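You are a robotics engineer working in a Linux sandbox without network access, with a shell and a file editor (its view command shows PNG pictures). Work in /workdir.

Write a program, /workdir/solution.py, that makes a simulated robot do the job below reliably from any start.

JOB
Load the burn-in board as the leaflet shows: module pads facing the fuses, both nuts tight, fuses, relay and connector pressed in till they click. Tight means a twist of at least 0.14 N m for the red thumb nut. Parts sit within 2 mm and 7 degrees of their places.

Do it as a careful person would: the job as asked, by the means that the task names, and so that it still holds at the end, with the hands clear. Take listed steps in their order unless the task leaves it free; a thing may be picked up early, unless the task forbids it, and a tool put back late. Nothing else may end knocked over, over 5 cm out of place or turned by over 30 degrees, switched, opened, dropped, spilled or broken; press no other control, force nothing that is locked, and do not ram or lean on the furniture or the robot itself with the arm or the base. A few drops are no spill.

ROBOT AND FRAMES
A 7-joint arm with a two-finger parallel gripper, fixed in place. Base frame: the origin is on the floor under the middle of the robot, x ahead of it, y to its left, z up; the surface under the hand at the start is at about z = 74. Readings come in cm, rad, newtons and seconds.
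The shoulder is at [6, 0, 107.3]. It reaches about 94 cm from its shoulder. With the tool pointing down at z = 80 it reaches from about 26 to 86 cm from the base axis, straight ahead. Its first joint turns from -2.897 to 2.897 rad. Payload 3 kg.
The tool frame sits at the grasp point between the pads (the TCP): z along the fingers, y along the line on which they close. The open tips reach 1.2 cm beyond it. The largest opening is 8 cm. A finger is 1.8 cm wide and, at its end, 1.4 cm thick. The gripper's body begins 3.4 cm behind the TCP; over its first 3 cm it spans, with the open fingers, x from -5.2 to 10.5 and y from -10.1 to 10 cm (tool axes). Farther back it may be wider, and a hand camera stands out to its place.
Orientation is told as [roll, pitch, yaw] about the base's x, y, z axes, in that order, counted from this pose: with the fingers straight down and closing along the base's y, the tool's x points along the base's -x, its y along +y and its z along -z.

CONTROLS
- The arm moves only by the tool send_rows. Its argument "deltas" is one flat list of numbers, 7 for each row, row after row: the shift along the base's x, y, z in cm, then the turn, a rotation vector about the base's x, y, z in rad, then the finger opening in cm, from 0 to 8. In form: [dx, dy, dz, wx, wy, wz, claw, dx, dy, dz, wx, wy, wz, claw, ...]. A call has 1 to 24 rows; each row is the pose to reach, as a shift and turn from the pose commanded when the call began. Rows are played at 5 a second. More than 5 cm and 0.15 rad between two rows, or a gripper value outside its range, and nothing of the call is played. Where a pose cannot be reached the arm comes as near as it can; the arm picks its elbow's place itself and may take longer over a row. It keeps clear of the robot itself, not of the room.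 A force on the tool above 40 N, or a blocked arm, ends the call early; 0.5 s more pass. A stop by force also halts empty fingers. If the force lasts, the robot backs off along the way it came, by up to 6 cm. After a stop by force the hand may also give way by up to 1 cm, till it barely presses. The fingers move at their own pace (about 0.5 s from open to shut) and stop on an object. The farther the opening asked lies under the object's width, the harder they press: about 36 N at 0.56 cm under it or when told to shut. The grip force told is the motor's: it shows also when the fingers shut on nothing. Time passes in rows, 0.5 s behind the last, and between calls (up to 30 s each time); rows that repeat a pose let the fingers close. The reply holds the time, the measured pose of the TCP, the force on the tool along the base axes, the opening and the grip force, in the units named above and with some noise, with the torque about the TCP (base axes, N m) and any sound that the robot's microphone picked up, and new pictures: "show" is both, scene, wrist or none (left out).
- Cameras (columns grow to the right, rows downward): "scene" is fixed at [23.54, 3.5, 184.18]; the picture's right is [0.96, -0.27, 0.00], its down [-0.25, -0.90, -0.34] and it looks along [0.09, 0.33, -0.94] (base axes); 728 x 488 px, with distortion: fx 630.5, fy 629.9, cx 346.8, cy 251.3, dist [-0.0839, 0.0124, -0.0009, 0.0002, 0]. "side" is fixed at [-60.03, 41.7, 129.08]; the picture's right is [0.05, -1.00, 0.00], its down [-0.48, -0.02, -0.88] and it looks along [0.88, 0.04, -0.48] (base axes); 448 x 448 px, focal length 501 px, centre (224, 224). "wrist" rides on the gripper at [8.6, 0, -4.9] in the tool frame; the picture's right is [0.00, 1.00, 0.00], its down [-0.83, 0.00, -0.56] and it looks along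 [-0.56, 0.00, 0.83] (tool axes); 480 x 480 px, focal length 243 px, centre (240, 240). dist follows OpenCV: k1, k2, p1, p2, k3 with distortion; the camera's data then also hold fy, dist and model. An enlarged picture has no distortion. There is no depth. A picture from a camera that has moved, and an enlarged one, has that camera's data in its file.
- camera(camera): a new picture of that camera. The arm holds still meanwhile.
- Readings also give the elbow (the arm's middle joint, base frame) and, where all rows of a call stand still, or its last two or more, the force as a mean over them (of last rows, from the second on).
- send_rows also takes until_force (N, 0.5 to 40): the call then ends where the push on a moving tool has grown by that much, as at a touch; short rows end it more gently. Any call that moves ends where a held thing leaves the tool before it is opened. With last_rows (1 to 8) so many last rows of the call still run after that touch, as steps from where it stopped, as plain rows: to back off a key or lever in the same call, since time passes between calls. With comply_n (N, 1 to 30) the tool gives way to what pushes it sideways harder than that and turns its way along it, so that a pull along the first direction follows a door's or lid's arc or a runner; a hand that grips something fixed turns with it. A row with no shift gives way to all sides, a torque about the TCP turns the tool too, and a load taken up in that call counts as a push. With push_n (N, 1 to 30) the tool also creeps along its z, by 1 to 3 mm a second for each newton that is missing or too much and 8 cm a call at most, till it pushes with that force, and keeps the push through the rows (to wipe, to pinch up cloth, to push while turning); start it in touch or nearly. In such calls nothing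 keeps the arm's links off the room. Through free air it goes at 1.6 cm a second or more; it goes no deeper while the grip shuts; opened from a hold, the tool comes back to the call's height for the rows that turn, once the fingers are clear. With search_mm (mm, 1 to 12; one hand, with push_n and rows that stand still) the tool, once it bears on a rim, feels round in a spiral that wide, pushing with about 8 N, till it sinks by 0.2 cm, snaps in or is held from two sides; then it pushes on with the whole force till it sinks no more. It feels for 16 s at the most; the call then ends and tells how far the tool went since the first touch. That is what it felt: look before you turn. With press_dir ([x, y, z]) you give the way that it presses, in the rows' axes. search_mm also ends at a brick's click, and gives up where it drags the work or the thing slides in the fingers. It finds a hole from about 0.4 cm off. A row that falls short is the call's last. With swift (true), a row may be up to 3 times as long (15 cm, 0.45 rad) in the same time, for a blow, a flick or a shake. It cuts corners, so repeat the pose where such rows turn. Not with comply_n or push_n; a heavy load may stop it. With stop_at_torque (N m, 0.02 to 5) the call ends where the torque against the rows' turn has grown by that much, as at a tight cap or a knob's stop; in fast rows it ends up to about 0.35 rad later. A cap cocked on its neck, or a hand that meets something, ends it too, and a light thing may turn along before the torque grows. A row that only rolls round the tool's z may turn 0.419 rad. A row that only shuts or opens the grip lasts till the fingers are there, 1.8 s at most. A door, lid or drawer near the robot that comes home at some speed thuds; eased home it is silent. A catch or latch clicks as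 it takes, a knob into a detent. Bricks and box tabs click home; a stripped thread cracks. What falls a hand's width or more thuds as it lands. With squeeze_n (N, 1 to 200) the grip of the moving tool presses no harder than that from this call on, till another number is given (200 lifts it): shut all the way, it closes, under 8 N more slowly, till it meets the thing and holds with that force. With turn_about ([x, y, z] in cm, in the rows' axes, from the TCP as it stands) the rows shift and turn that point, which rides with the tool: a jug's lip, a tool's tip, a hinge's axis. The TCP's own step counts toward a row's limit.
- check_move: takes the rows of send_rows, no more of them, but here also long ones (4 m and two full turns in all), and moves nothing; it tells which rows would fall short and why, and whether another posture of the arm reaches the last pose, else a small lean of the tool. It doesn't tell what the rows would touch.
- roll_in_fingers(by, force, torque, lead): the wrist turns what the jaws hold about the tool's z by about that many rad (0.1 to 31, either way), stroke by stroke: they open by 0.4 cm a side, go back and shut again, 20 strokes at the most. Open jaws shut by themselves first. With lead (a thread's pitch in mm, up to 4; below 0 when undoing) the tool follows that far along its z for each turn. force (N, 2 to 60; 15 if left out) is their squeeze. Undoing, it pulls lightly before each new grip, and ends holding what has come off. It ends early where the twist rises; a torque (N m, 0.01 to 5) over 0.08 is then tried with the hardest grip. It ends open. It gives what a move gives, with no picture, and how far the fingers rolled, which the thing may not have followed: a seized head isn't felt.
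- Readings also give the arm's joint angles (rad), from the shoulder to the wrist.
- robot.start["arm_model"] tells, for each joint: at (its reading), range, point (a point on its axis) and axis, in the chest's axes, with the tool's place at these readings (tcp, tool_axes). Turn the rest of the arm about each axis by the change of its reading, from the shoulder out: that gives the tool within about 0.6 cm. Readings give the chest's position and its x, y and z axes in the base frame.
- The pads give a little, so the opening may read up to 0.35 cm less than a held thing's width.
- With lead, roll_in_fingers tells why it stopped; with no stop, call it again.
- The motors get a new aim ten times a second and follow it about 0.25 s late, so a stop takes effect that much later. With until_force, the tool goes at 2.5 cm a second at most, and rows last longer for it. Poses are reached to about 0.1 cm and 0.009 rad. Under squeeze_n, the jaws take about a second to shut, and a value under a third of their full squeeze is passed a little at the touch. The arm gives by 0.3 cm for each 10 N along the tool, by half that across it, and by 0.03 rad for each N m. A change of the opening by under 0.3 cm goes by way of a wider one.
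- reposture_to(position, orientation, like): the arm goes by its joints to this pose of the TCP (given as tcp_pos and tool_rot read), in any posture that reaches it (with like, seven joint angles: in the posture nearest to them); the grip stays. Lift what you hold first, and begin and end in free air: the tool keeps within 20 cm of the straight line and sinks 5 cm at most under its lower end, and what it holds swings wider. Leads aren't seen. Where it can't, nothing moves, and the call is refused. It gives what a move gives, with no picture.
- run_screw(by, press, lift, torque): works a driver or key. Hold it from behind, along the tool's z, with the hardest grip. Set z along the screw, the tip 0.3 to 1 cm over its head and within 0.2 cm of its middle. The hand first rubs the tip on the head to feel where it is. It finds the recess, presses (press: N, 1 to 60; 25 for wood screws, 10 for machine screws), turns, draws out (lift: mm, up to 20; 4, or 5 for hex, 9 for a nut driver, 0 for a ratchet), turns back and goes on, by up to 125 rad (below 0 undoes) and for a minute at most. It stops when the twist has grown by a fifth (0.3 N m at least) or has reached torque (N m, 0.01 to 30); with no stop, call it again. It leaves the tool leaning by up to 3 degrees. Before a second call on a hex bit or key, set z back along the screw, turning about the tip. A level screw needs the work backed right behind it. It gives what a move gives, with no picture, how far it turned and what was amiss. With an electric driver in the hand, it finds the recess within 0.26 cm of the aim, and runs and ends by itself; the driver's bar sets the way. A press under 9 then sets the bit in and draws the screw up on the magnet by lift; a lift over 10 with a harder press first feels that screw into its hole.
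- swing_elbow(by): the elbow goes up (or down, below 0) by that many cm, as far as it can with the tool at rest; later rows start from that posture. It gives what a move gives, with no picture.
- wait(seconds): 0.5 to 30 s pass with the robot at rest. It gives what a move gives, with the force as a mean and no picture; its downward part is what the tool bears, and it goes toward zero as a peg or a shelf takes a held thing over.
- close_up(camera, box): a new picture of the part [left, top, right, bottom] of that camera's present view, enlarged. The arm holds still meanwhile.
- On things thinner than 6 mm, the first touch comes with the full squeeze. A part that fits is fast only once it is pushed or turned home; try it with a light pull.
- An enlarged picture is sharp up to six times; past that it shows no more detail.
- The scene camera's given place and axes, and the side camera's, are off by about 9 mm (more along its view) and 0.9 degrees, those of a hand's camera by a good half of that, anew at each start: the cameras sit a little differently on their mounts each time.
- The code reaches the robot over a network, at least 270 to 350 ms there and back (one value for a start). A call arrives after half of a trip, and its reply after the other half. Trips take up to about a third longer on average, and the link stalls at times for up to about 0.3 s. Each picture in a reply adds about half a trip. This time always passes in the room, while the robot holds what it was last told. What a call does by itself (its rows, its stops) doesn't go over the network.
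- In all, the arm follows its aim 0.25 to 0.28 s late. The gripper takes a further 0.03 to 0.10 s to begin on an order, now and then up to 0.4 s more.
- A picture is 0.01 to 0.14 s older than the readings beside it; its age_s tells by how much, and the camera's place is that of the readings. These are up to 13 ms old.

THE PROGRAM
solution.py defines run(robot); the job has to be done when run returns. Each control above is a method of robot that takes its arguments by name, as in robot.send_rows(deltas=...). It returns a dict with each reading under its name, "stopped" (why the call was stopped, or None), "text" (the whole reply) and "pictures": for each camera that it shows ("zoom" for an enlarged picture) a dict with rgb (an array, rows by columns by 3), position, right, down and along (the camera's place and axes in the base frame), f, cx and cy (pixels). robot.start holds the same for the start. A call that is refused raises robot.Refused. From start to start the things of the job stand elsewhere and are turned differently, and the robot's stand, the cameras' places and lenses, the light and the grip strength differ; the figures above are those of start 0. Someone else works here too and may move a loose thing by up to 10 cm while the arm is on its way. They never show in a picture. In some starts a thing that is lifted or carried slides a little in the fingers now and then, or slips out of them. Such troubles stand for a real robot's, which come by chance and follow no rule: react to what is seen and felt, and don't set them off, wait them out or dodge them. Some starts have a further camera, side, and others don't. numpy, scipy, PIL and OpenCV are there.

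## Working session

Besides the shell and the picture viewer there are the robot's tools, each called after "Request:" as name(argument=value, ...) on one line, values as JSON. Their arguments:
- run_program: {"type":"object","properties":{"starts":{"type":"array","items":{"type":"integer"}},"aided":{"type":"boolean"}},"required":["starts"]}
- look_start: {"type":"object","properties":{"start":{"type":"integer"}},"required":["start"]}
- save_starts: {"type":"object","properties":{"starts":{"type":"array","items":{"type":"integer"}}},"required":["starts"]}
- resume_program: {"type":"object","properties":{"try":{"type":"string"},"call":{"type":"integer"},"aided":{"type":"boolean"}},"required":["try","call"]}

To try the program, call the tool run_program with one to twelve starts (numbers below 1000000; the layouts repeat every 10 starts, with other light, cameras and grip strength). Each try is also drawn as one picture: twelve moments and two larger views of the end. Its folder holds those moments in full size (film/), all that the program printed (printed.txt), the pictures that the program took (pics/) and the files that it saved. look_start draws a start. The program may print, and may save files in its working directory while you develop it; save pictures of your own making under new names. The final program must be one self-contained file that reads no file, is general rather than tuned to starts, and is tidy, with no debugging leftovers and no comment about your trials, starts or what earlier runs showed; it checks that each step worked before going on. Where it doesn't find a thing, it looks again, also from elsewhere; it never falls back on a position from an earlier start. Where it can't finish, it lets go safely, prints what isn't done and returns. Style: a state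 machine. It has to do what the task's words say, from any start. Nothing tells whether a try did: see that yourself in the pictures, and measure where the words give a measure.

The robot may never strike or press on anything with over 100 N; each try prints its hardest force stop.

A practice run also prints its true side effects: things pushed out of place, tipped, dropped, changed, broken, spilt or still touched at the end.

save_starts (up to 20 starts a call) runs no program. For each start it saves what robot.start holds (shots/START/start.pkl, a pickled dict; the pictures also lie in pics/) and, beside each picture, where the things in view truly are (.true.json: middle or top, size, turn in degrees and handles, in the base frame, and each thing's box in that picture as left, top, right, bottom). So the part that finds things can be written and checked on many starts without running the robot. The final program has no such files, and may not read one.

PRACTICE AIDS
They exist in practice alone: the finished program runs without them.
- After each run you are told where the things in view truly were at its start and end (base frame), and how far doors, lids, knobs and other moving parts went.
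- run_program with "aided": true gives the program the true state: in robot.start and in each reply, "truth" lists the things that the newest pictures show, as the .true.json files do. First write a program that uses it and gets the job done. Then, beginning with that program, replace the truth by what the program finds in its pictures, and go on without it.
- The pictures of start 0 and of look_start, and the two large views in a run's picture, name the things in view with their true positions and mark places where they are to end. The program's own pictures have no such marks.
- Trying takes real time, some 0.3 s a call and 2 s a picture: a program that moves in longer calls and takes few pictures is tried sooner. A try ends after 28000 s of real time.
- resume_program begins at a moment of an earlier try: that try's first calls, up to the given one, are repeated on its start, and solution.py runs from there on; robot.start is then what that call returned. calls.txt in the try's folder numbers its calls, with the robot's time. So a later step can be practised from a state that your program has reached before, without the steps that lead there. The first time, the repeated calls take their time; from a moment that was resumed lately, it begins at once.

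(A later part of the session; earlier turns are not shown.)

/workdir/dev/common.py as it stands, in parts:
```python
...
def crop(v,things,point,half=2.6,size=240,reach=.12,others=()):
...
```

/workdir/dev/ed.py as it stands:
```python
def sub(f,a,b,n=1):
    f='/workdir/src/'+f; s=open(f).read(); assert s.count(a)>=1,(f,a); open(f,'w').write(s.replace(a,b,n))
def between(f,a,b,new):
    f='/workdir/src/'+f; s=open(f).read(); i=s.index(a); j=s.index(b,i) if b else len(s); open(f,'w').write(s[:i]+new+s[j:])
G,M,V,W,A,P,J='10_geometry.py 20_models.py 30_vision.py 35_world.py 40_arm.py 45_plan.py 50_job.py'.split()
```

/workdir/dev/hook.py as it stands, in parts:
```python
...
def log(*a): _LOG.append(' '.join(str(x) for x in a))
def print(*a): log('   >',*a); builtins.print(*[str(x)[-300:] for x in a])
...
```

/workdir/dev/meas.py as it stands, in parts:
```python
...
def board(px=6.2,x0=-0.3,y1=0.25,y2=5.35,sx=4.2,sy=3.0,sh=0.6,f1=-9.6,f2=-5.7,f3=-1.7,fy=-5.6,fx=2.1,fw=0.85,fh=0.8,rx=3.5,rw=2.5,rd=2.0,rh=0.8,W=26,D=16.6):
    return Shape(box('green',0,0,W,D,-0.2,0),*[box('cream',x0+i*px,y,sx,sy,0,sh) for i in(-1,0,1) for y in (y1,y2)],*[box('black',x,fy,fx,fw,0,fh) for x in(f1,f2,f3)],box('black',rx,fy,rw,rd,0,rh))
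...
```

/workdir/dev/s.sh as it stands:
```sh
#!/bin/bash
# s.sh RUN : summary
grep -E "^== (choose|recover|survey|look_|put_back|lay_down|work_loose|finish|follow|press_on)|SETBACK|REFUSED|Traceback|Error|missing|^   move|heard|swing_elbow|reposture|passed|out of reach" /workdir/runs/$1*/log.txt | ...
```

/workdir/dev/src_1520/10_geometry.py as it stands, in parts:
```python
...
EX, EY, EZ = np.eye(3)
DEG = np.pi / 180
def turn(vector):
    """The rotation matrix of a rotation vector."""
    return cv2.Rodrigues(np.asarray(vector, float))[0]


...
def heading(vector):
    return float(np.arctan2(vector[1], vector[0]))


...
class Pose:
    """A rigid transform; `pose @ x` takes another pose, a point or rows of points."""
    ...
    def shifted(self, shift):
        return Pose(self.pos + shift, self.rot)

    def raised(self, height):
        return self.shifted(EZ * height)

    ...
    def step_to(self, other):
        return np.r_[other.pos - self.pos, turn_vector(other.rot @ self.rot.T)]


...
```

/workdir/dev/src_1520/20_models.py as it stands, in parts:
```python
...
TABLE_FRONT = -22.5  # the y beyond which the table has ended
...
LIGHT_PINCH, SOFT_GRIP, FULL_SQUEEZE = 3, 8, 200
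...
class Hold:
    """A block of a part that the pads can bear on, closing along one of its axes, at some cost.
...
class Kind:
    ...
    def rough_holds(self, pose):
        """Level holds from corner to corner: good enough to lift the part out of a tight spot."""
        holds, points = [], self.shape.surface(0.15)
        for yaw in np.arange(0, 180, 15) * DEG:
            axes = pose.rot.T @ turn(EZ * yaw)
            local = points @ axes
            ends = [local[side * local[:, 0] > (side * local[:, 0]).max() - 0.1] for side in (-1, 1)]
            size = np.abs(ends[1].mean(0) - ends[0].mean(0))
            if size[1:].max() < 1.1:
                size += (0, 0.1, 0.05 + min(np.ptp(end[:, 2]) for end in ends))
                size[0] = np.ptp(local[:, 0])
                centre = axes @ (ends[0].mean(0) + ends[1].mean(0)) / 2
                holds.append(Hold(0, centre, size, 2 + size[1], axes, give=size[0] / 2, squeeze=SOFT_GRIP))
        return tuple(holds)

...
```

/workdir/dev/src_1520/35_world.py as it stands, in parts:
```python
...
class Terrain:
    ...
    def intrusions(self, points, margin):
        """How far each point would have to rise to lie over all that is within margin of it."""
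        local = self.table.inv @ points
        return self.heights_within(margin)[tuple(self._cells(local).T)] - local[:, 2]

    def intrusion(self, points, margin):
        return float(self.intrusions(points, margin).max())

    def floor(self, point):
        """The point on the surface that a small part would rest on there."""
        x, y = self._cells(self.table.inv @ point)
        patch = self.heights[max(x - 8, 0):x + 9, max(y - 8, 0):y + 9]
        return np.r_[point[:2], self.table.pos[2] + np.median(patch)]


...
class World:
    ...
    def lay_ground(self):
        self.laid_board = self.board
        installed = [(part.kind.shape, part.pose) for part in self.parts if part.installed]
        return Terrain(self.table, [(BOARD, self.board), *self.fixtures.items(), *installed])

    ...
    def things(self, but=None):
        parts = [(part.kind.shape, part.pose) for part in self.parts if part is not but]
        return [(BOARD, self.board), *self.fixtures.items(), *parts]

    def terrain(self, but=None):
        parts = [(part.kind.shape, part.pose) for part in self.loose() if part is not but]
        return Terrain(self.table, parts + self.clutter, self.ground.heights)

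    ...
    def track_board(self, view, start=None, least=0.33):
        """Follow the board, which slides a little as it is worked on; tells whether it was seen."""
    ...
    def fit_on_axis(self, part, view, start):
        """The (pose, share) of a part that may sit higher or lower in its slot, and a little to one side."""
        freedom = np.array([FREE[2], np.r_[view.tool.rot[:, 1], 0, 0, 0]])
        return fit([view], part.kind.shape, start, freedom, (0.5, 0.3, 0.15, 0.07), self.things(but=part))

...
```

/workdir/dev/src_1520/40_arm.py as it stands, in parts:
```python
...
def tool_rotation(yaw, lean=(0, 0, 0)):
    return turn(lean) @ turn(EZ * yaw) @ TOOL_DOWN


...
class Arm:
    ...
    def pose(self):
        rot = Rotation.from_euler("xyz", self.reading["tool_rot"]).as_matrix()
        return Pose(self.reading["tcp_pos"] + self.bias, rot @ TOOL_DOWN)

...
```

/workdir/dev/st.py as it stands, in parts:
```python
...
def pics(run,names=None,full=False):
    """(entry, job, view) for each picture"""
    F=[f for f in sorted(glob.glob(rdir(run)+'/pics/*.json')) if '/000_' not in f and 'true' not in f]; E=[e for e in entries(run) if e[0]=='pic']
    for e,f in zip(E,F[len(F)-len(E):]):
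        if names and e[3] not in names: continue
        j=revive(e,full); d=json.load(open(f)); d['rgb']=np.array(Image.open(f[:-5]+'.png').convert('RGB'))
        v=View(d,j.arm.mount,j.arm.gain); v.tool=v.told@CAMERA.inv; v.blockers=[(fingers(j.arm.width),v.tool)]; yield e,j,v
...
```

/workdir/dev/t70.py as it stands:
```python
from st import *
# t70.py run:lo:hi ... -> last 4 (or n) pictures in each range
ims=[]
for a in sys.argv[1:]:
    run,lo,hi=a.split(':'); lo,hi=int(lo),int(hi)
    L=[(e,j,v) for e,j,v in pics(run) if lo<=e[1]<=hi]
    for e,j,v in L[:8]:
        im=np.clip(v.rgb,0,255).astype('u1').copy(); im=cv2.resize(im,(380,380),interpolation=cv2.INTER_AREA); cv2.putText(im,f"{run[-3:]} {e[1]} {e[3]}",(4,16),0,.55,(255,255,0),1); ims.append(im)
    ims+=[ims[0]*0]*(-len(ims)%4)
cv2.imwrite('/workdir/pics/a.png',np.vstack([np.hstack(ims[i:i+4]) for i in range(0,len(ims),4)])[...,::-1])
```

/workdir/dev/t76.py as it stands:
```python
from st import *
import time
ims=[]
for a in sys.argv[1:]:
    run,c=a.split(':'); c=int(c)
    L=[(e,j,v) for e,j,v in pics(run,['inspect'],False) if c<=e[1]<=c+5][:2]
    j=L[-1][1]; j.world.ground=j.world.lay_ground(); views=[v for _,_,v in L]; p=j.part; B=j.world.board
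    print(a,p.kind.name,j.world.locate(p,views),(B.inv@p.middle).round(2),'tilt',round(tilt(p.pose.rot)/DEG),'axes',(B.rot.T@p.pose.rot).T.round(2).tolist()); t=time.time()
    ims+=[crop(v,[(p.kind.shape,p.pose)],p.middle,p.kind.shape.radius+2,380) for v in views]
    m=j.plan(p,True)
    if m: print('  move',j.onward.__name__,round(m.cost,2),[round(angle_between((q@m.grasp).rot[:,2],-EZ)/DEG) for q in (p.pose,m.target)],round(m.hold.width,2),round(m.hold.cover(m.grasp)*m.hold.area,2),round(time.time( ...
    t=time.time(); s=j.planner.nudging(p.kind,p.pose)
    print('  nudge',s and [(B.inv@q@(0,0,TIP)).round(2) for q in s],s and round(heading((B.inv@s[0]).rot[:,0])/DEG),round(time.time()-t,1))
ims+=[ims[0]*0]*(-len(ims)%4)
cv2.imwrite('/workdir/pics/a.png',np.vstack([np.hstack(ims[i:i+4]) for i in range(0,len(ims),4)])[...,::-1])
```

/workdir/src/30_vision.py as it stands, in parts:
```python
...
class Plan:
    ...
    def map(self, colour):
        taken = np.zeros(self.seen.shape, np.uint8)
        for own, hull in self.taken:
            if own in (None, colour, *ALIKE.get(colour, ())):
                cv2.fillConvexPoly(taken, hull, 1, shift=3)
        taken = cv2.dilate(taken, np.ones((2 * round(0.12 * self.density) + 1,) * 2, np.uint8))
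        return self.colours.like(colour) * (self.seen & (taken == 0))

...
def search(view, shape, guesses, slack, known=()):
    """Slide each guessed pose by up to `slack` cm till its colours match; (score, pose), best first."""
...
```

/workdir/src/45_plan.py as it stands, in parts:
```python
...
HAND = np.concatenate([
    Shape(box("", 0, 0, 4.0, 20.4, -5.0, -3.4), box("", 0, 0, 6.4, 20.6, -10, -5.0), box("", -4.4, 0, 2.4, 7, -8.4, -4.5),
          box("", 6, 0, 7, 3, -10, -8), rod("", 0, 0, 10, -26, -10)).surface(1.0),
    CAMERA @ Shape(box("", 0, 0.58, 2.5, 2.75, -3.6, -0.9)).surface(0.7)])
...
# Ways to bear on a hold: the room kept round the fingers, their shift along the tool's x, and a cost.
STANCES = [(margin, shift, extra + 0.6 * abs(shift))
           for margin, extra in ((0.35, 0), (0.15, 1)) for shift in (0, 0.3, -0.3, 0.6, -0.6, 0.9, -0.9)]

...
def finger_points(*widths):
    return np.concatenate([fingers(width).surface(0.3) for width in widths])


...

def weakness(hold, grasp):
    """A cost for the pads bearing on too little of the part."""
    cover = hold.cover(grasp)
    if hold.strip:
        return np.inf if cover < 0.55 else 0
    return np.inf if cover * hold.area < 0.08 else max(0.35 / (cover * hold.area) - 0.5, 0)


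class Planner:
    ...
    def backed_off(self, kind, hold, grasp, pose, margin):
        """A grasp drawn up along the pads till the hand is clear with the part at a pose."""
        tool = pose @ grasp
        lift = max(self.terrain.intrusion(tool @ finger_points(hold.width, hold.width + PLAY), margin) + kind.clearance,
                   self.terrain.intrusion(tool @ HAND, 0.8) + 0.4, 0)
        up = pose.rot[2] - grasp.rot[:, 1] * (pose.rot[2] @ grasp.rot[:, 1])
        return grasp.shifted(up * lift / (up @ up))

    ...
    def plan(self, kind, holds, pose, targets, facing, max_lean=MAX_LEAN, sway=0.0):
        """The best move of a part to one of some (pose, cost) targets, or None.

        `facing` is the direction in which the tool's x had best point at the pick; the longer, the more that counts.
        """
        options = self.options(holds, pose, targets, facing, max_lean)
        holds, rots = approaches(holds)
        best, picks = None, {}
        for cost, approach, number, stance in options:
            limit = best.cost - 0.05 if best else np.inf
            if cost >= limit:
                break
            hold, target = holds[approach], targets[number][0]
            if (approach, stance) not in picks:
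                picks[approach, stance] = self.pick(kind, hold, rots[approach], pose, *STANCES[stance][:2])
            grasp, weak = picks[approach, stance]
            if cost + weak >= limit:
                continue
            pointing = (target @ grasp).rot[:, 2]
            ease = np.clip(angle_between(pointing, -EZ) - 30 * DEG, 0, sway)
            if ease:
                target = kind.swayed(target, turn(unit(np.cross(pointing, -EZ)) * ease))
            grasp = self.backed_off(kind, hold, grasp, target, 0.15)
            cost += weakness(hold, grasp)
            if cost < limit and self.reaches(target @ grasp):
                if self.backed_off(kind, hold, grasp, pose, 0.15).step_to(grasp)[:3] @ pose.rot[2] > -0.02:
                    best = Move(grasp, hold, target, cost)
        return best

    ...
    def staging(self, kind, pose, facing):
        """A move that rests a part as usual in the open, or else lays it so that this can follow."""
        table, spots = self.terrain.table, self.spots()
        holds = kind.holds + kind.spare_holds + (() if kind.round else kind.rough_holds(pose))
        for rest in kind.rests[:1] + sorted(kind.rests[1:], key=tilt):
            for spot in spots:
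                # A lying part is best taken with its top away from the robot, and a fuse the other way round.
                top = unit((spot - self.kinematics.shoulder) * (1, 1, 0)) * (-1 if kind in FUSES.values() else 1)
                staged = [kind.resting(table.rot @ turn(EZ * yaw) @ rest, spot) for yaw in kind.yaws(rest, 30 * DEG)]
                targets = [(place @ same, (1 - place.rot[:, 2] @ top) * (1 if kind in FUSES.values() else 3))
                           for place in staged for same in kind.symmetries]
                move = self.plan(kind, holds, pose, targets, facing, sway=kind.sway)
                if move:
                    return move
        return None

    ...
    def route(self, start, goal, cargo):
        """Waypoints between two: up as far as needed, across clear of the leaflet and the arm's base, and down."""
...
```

```bash
cd /workdir/dev && cat > e1.py <<'E'
from ed import *
between(M,"            size = np.abs(ends[1].mean(0) - ends[0].mean(0))","        return tuple(holds)","""            askew = np.abs(ends[1].mean(0) - ends[0].mean(0))[1:]
            if askew.max() < 1.1:
                lower = min((end[:, 2] for end in ends), key=np.mean)
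                centre = axes @ np.r_[(ends[0].mean(0) + ends[1].mean(0))[:2] / 2, lower.mean()]
                size = np.array([np.ptp(local[:, 0]), askew[0] + 0.1, np.ptp(lower) + 0.05])
                holds.append(Hold(0, centre, size, 2.3 + askew.sum(), axes, give=size[0] / 2, squeeze=SOFT_GRIP))
""")
sub(P,"""STANCES = [(margin, shift, extra + 0.6 * abs(shift))
           for margin, extra in ((0.35, 0), (0.15, 1)) for shift""","""STANCES = [(margin, shift, extra + 0.6 * abs(shift))
           for margin, extra in ((0.35, 0), (0.15, 1), (0.1, 2.5)) for shift""")
sub(P,"self.terrain.intrusion(tool @ HAND, 0.8) + 0.4, 0)","self.terrain.intrusion(tool @ HAND, hand_margin(margin)) + 0.4, 0)")
sub(P,"def weakness(","""def hand_margin(finger_margin):
    return 0.8 if finger_margin > 0.1 else 0.3


def weakness(""")
sub(P,"""                if self.backed_off(kind, hold, grasp, pose, 0.15).step_to(grasp)[:3] @ pose.rot[2] > -0.02:""","""                least = self.backed_off(kind, hold, grasp, pose, min(STANCES[stance][0], 0.15))
                if least.step_to(grasp)[:3] @ pose.rot[2] > -0.02:""")
sub(P,"(() if kind.round else kind.rough_holds(pose))","(() if kind.round and abs(pose.rot[2, 2]) > 0.9 else kind.rough_holds(pose))")
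E
PYTHONPATH=. python3 e1.py;  python3 t76.py 039_start103:635 039_start103:648 039_start100:431 039_start106:300 | cut -c1-100
```

```text
039_start103:635 orange fuse True [16.55  0.14 -0.35] tilt 100 axes [[-0.68, -0.7, 0.2], [-0.26, -0.
  move lay_down 2.48 [12, 9] 1.89 0.17 0.5
  nudge [array([15.78, -2.77, -0.3 ]), array([16.24, -1.03, -0.3 ])] 165 0.1
039_start103:648 orange fuse True [14.57 -0.09 -1.19] tilt 90 axes [[-0.17, -0.99, -0.0], [0.0, 0.0,
  move lay_down 6.05 [9, 9] 2.08 0.16 4.6
  nudge None None 1.4
039_start100:431 nut True [ 0.03 15.22 -0.31] tilt 90 axes [[0.7, -0.71, 0.0], [-0.0, -0.0, 1.0], [-
  move lay_down 7.56 [24, 24] 2.46 0.64 9.1
  nudge None None 5.5
039_start106:300 hood True [-0.96  2.83  0.75] tilt 90 axes [[0.99, 0.12, 0.0], [0.0, -0.0, 1.0], [0
  move lay_down 3.6 [21, 21] 1.5 0.59 8.8
  nudge None None 1.0
```

```bash
cd /workdir/dev && cat > e1.py <<'E'
from ed import *
between(P,"    def slides(","    def route(",'''    def slides(self, kind, pose, way):
        """(merit, length) for the pushes one way that a part can follow; the merit is the level room at their end."""
        terrain, middle = self.terrain, pose @ kind.shape.middle
        points = middle + 0.8 * (pose @ kind.points - middle)
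        caught = max(terrain.intrusion(points, 0), 0)
        ring = np.array([turn(EZ * yaw)[0] for yaw in np.arange(0, 360, 15) * DEG])
        under = np.concatenate([ring * kind.shape.radius * share for share in (0.3, 0.8)])
        around = np.concatenate([ring * (kind.shape.radius + room) for room in (0, 0.7, 1.4, 2.1)])
        for length in np.arange(0.5, 12, 0.5):
            end = terrain.floor(middle + way * length)
            if terrain.intrusion(points + way * length, 0) > caught + 0.2:
                break
            if length > 1 and (terrain.table.inv @ end)[1] > TABLE_FRONT + 5:
                uneven = np.mean(np.abs(terrain.intrusions(end + under, 0)) > 0.15)
                yield np.mean(terrain.intrusions(end + around, 0) < 0.15) - uneven - 0.03 * length, length

    def skimming(self, tool):
        """How far the shut fingers have to rise from a pose to be clear."""
        return max(self.terrain.intrusion(tool @ finger_points(0), 0.1) + 0.12,
                   self.terrain.intrusion(tool @ HAND, 0.4) + 0.4, 0)

    def push_starts(self, kind, pose, way):
        """(cost, pose) for the shut fingers behind a part, and how far over that they would still catch it."""
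        points, middle = pose @ kind.points, pose @ kind.shape.middle
        low, top = (points[:, 2].min() + middle[2]) / 2 - 0.2, points[:, 2].max()
        for quarter, askew, lean in product(range(4), (0, 0.4, -0.4), (0, 0.35, -0.35)):
            rot = tool_rotation(heading(way) + quarter * np.pi / 2 + askew) @ turn(EY * lean)
            tips = finger_points(0) @ rot.T
            tips = tips[tips[:, 2] < tips[:, 2].min() + top - low]
            back = ((middle - points) @ way).max() + 0.3 + (tips @ way).max()
            for aside in (0, 0.3, -0.3, 0.6, -0.6):
                start = Pose(np.r_[middle[:2], low - tips[:, 2].min()] - way * back + np.cross(EZ, way) * aside, rot)
                slack = top - 0.25 - low - 0.8 * abs(lean)
                if self.skimming(start) < slack:
                    yield 0.2 * (abs(askew) + abs(aside) + abs(lean)), start, slack

    def nudging(self, kind, pose):
        """The shut fingers' poses before and after a push that brings a part toward the open; or None."""
        ways = [turn(EZ * yaw) @ self.terrain.table.rot[:, 0] for yaw in np.arange(0, 360, 15) * DEG]
        best, stroke = -np.inf, None
        slides = [(sorted(self.slides(kind, pose, way), reverse=True), way) for way in ways]
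        for ends, way in sorted((slide for slide in slides if slide[0]), key=lambda slide: -slide[0][0][0]):
            for cost, start, slack in self.push_starts(kind, pose, way) if ends[0][0] > best + 0.05 else ():
                lifts = [self.skimming(start.shifted(way * run)) for run in np.arange(0, 12.5, 0.5)]
                for merit, length in ends:
                    lift = max(lifts[:int(2 * length) + 2])
                    poses = start.raised(lift), start.raised(lift).shifted(way * (length + 0.3))
                    if lift < slack and merit - cost - 0.2 * lift > best and all(map(self.reaches, poses)):
                        best, stroke = merit - cost - 0.2 * lift, poses
        return stroke

''')
E
PYTHONPATH=. python3 e1.py;  python3 t76.py 039_start103:635 039_start103:648 039_start100:431 039_start106:300 | cut -c1-100
```

```text
039_start103:635 orange fuse True [16.55  0.14 -0.35] tilt 100 axes [[-0.68, -0.7, 0.2], [-0.26, -0.
  move lay_down 2.48 [12, 9] 1.89 0.17 0.4
  nudge [array([15.11, -2.37, -0.3 ]), array([16.25, -0.37, -0.3 ])] 150 0.7
039_start103:648 orange fuse True [14.57 -0.09 -1.19] tilt 90 axes [[-0.17, -0.99, -0.0], [0.0, 0.0,
  move lay_down 6.05 [9, 9] 2.08 0.16 4.2
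  nudge None None 0.1
039_start100:431 nut True [ 0.03 15.22 -0.31] tilt 90 axes [[0.7, -0.71, 0.0], [-0.0, -0.0, 1.0], [-
  move lay_down 7.56 [24, 24] 2.46 0.64 8.1
  nudge [array([-3.48, 15.02, -0.06]), array([-1.68, 15.03, -0.06])] 90 0.8
039_start106:300 hood True [-0.96  2.83  0.75] tilt 90 axes [[0.99, 0.12, 0.0], [0.0, -0.0, 1.0], [0
  move lay_down 3.6 [21, 21] 1.5 0.59 8.0
  nudge [array([1.55, 3.24, 1.22]), array([-1.25,  3.24,  1.22])] 90 0.8
```

```bash
cd /workdir/dev && ./s.sh 039_start105 110 | sed -n '8,40p' | grep -v "== choose\|move carry"; grep DROP ../runs/039_start10[579]/log.txt; python3 t70.py 039_start105:168:200
```

```text
 SETBACK the part has slipped out of the fingers
== recover @95 module 3 w157
== look_at_slot @96 module 3 w159
 97 t163 swing_elbow {'by': 20} -> [5.99,5.42,9.48] F [-0.4,-0.6,0.3] w 0.0 Q [1.3,0.6,-0.3,1.8,0.3,0.8,1.6] {
== look_nearby @99 module 3 w164
== survey @102 module 3 w169
 missing []
 move lay_down cost 7.1 lean [27,27] area 0.3
== lay_down @170 module 5 w280
 SETBACK stopped in row 4: the force on the tool changed by as much as was asked; the commanded pose now lies 
== recover @189 module 5 w311
== put_back @190 module 5 w314
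== look_nearby @195 module 5 w326
 SETBACK stopped in row 4: the force on the tool changed by as much as was asked; the commanded pose now lies 
== recover @210 module 5 w349
== put_back @211 module 5 w352
== look_nearby @216 module 5 w363
 SETBACK stopped in row 4: the force on the tool changed by as much as was asked; the commanded pose now lies 
== recover @232 module 5 w387
== put_back @233 module 5 w390
../runs/039_start105/log.txt:DROPS ['module 3', 'hood 2', 'nut 1', 'red fuse', 'connector'] False
../runs/039_start105/log.txt:DROP at [3.3 2.5 5.7]
../runs/039_start107/log.txt:DROPS ['module 5', 'hood 5', 'nut 2', 'red fuse', 'connector'] False
../runs/039_start107/log.txt:DROP at [-7.4 -2.6  5.9]
../runs/039_start107/log.txt:DROP at [-0.   0.2  7.2]
../runs/039_start109/log.txt:DROPS ['module 6', 'hood 4', 'nut 1', 'purple fuse', 'connector'] True
../runs/039_start109/log.txt:DROP at [1.8 1.1 8.4]
../runs/039_start109/log.txt:DROP at [-12.4  -4.5   6.4]
../runs/039_start109/log.txt:DROP at [-10.8   2.8   9.9]
../runs/039_start109/log.txt:DROP at [ 5.4 -2.2  8.3]
```

View /workdir/pics/a.png

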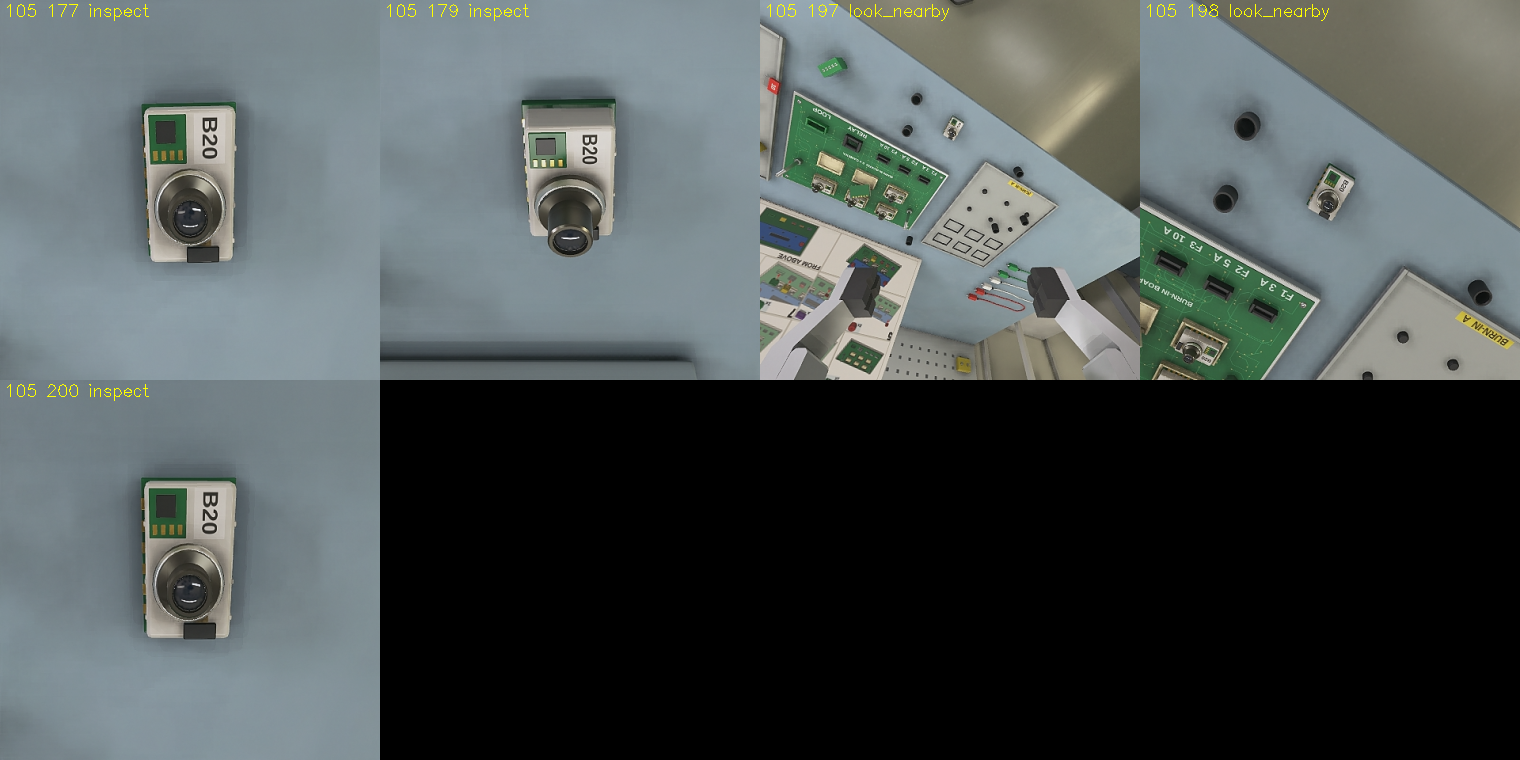

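```bash
cd /workdir && python3 - <<'E'
import glob,re
n=0
for f in sorted(glob.glob('runs/0[1-3]*/log.txt')):
    L=open(f).read().split('\n')
    if len(L)<500: continue
    n+=1; out=[]
    for i,l in enumerate(L):
        if 'SETBACK the part has slipped' in l and not any('DROP at' in x for x in L[max(i-6,0):i]):
            st=next(x for x in L[i::-1] if x.startswith('==')).split()
            pos=next((re.search(r'-> (?:err )?\[(.*?)\]',x) for x in L[i::-1] if '->' in x))
            out.append(f"{' '.join(st[3:-1])}:{st[1][:5]}{[round(float(a)) for a in pos.group(1).split(',')]}")
    print(f[5:-8],*out,sep=' | ')
E
```

```text
016_start27
019_start38 | hood 3:work_[-27, 9, 2] | hood 6:pick[-25, 9, 2] | nut 2:work_[11, 3, 7] | nut 2:work_[11, 3, 7]
020_start26
023_start36
024_start40
031_start41 | connector:lay_d[35, -4, 5]
032_start45
033_start43 | module 2:carry[0, 6, 5] | hood 1:carry[-10, 1, 8] | relay:carry[9, -7, 5]
035_start49
036_start78
037_start44
037_start47 | module 2:carry[-10, -11, 5]
038_start50
038_start51
038_start52
038_start53
038_start55
039_start100
039_start101
039_start102
039_start103
039_start104
039_start105
039_start106
039_start107 | hood 5:carry[-11, -3, 7]
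039_start108 | hood 6:work_[-27, 9, 1] | hood 6:work_[-27, 7, 1] | hood 6:work_[-27, 9, 1] | hood 6:work_[-26, 8, 1]
039_start109
```

```bash
cd /workdir/dev; cat > t77.py <<'E'
from st import *
ims=[]
for a in sys.argv[1:]:
    run,lo,hi=a.split(':')
    for e,j,v in pics(run,['look_at_slot']):
        if not int(lo)<=e[1]<=int(hi): continue
        W=j.world; W.ground=W.lay_ground(); ok=W.track_board(v); seat=W.board@j.seat; p=j.part
        pose,share=W.fit_on_axis(p,v,seat.raised(j.slot.entered/2))
        print(run,e[1],j.slot.name,ok,round(share,2),(W.board.rot.T@(pose.pos-seat.pos)).round(2))
        ims.append(crop(v,[(p.kind.shape,pose)],seat@p.kind.shape.middle,4,300,others=W.things(but=p)))
ims=ims[:15]; ims+=[ims[0]*0]*(-len(ims)%5)
cv2.imwrite('/workdir/pics/a.png',np.vstack([np.hstack(ims[i:i+5]) for i in range(0,len(ims),5)])[...,::-1])
E
./s.sh 039_start107 110 | sed -n '/hood 5/,$p' | grep -v "== choose\|move carry" | head -24; python3 t77.py 039_start107:290:420 039_start109:0:700 039_start102:0:900
```

```text
== recover @298 hood 5 w441
== look_at_slot @299 hood 5 w442
== look_nearby @301 hood 5 w444
== survey @304 hood 5 w447
 314 t489 swing_elbow {'by': 20} -> [-21.37,-0.35,28.85] F [0.0,0.1,0.2] w 7.99 Q [0.4,0.4,0.3,1.6,-0.0,1.4,0.
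 missing []
 SETBACK stopped in row 3: the force on the tool changed by as much as was asked; the commanded pose now lies 
== recover @336 hood 5 w492
== put_back @337 hood 5 w497
== look_nearby @343 hood 5 w511
 SETBACK stopped in row 3: the force on the tool changed by as much as was asked; the commanded pose now lies 
== recover @361 hood 5 w546
== put_back @362 hood 5 w551
== look_nearby @368 hood 5 w565
 SETBACK stopped in row 3: the force on the tool changed by as much as was asked; the commanded pose now lies 
== recover @385 hood 5 w598
== put_back @386 hood 5 w603
== look_nearby @392 hood 5 w616
 SETBACK stopped in row 3: the force on the tool changed by as much as was asked; the commanded pose now lies 
== recover @410 hood 5 w646
== put_back @411 hood 5 w649
== look_nearby @416 hood 5 w662
 SETBACK the part has slipped out of the fingers
== recover @430 hood 5 w678
039_start107 301 hood 5 True 0.71 [-0.03  0.   -0.17]
039_start109 270 hood 4 True 0.11 [ 0.03 -0.    0.47]
039_start109 387 nut 1 True 0.04 [ 0.06 -0.    1.43]
039_start102 407 nut 2 True 0.11 [-0.08 -0.    1.18]
039_start102 726 relay True 0.7 [-0.07 -0.   -1.73]
```

View /workdir/pics/a.png

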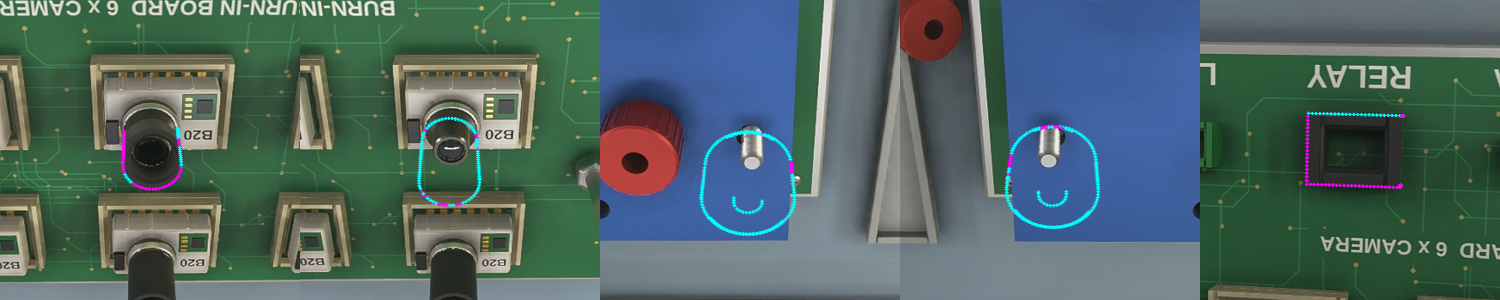

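```bash
cd /workdir; ls; wc -l src/*; ls runs | tail -15; cat dev/build.py
```

```text
dev
pics
runs
shots
solution.py
src
start0
   206 src/10_geometry.py
   246 src/20_models.py
   342 src/30_vision.py
   275 src/35_world.py
   219 src/40_arm.py
   260 src/45_plan.py
   640 src/50_job.py
  2188 total
043_start428
043_start438
043_start448
044_start488
044_start498
044_start508
044_start518
044_start528
044_start538
044_start548
044_start558
044_start568
044_start578
044_start588
044_start598
"""build.py [dev] [stop=EXPR] [resume=RUN:CALL] [extra.py ...]"""
import sys,glob,pickle,zlib,base64
s=''.join(open(f).read().strip('\n')+'\n\n\n' for f in sorted(glob.glob('/workdir/src/*.py'))).rstrip()+'\n'
if sys.argv[1:]: s+='\n\n'+open('/workdir/dev/hook.py').read()
for f in sys.argv[1:]:
    if f.startswith('stop='): s+=f'\ndef STOP(job,name): return {f[5:]}\n'
    elif f.startswith('resume='):
        r,c=f[7:].split(':')[:2]; d=glob.glob(f'/workdir/runs/{r}*')[0]; L=[e for e in pickle.load(open(d+'/states.pkl','rb')) if e[0]=='state' and e[1]==int(c)]
        e=([e for e in L if e[3]==f[7:].split(':')[-1]] or L)[0]; print(d,e[3])
        s+=f'\nRESUME=({e[1]},{e[3]!r},{base64.b64encode(zlib.compress(e[4]))!r})\n'
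    elif f!='dev': s+='\n\n'+open(f).read()
compile(s,'solution.py','exec'); open('/workdir/solution.py','w').write(s)
```

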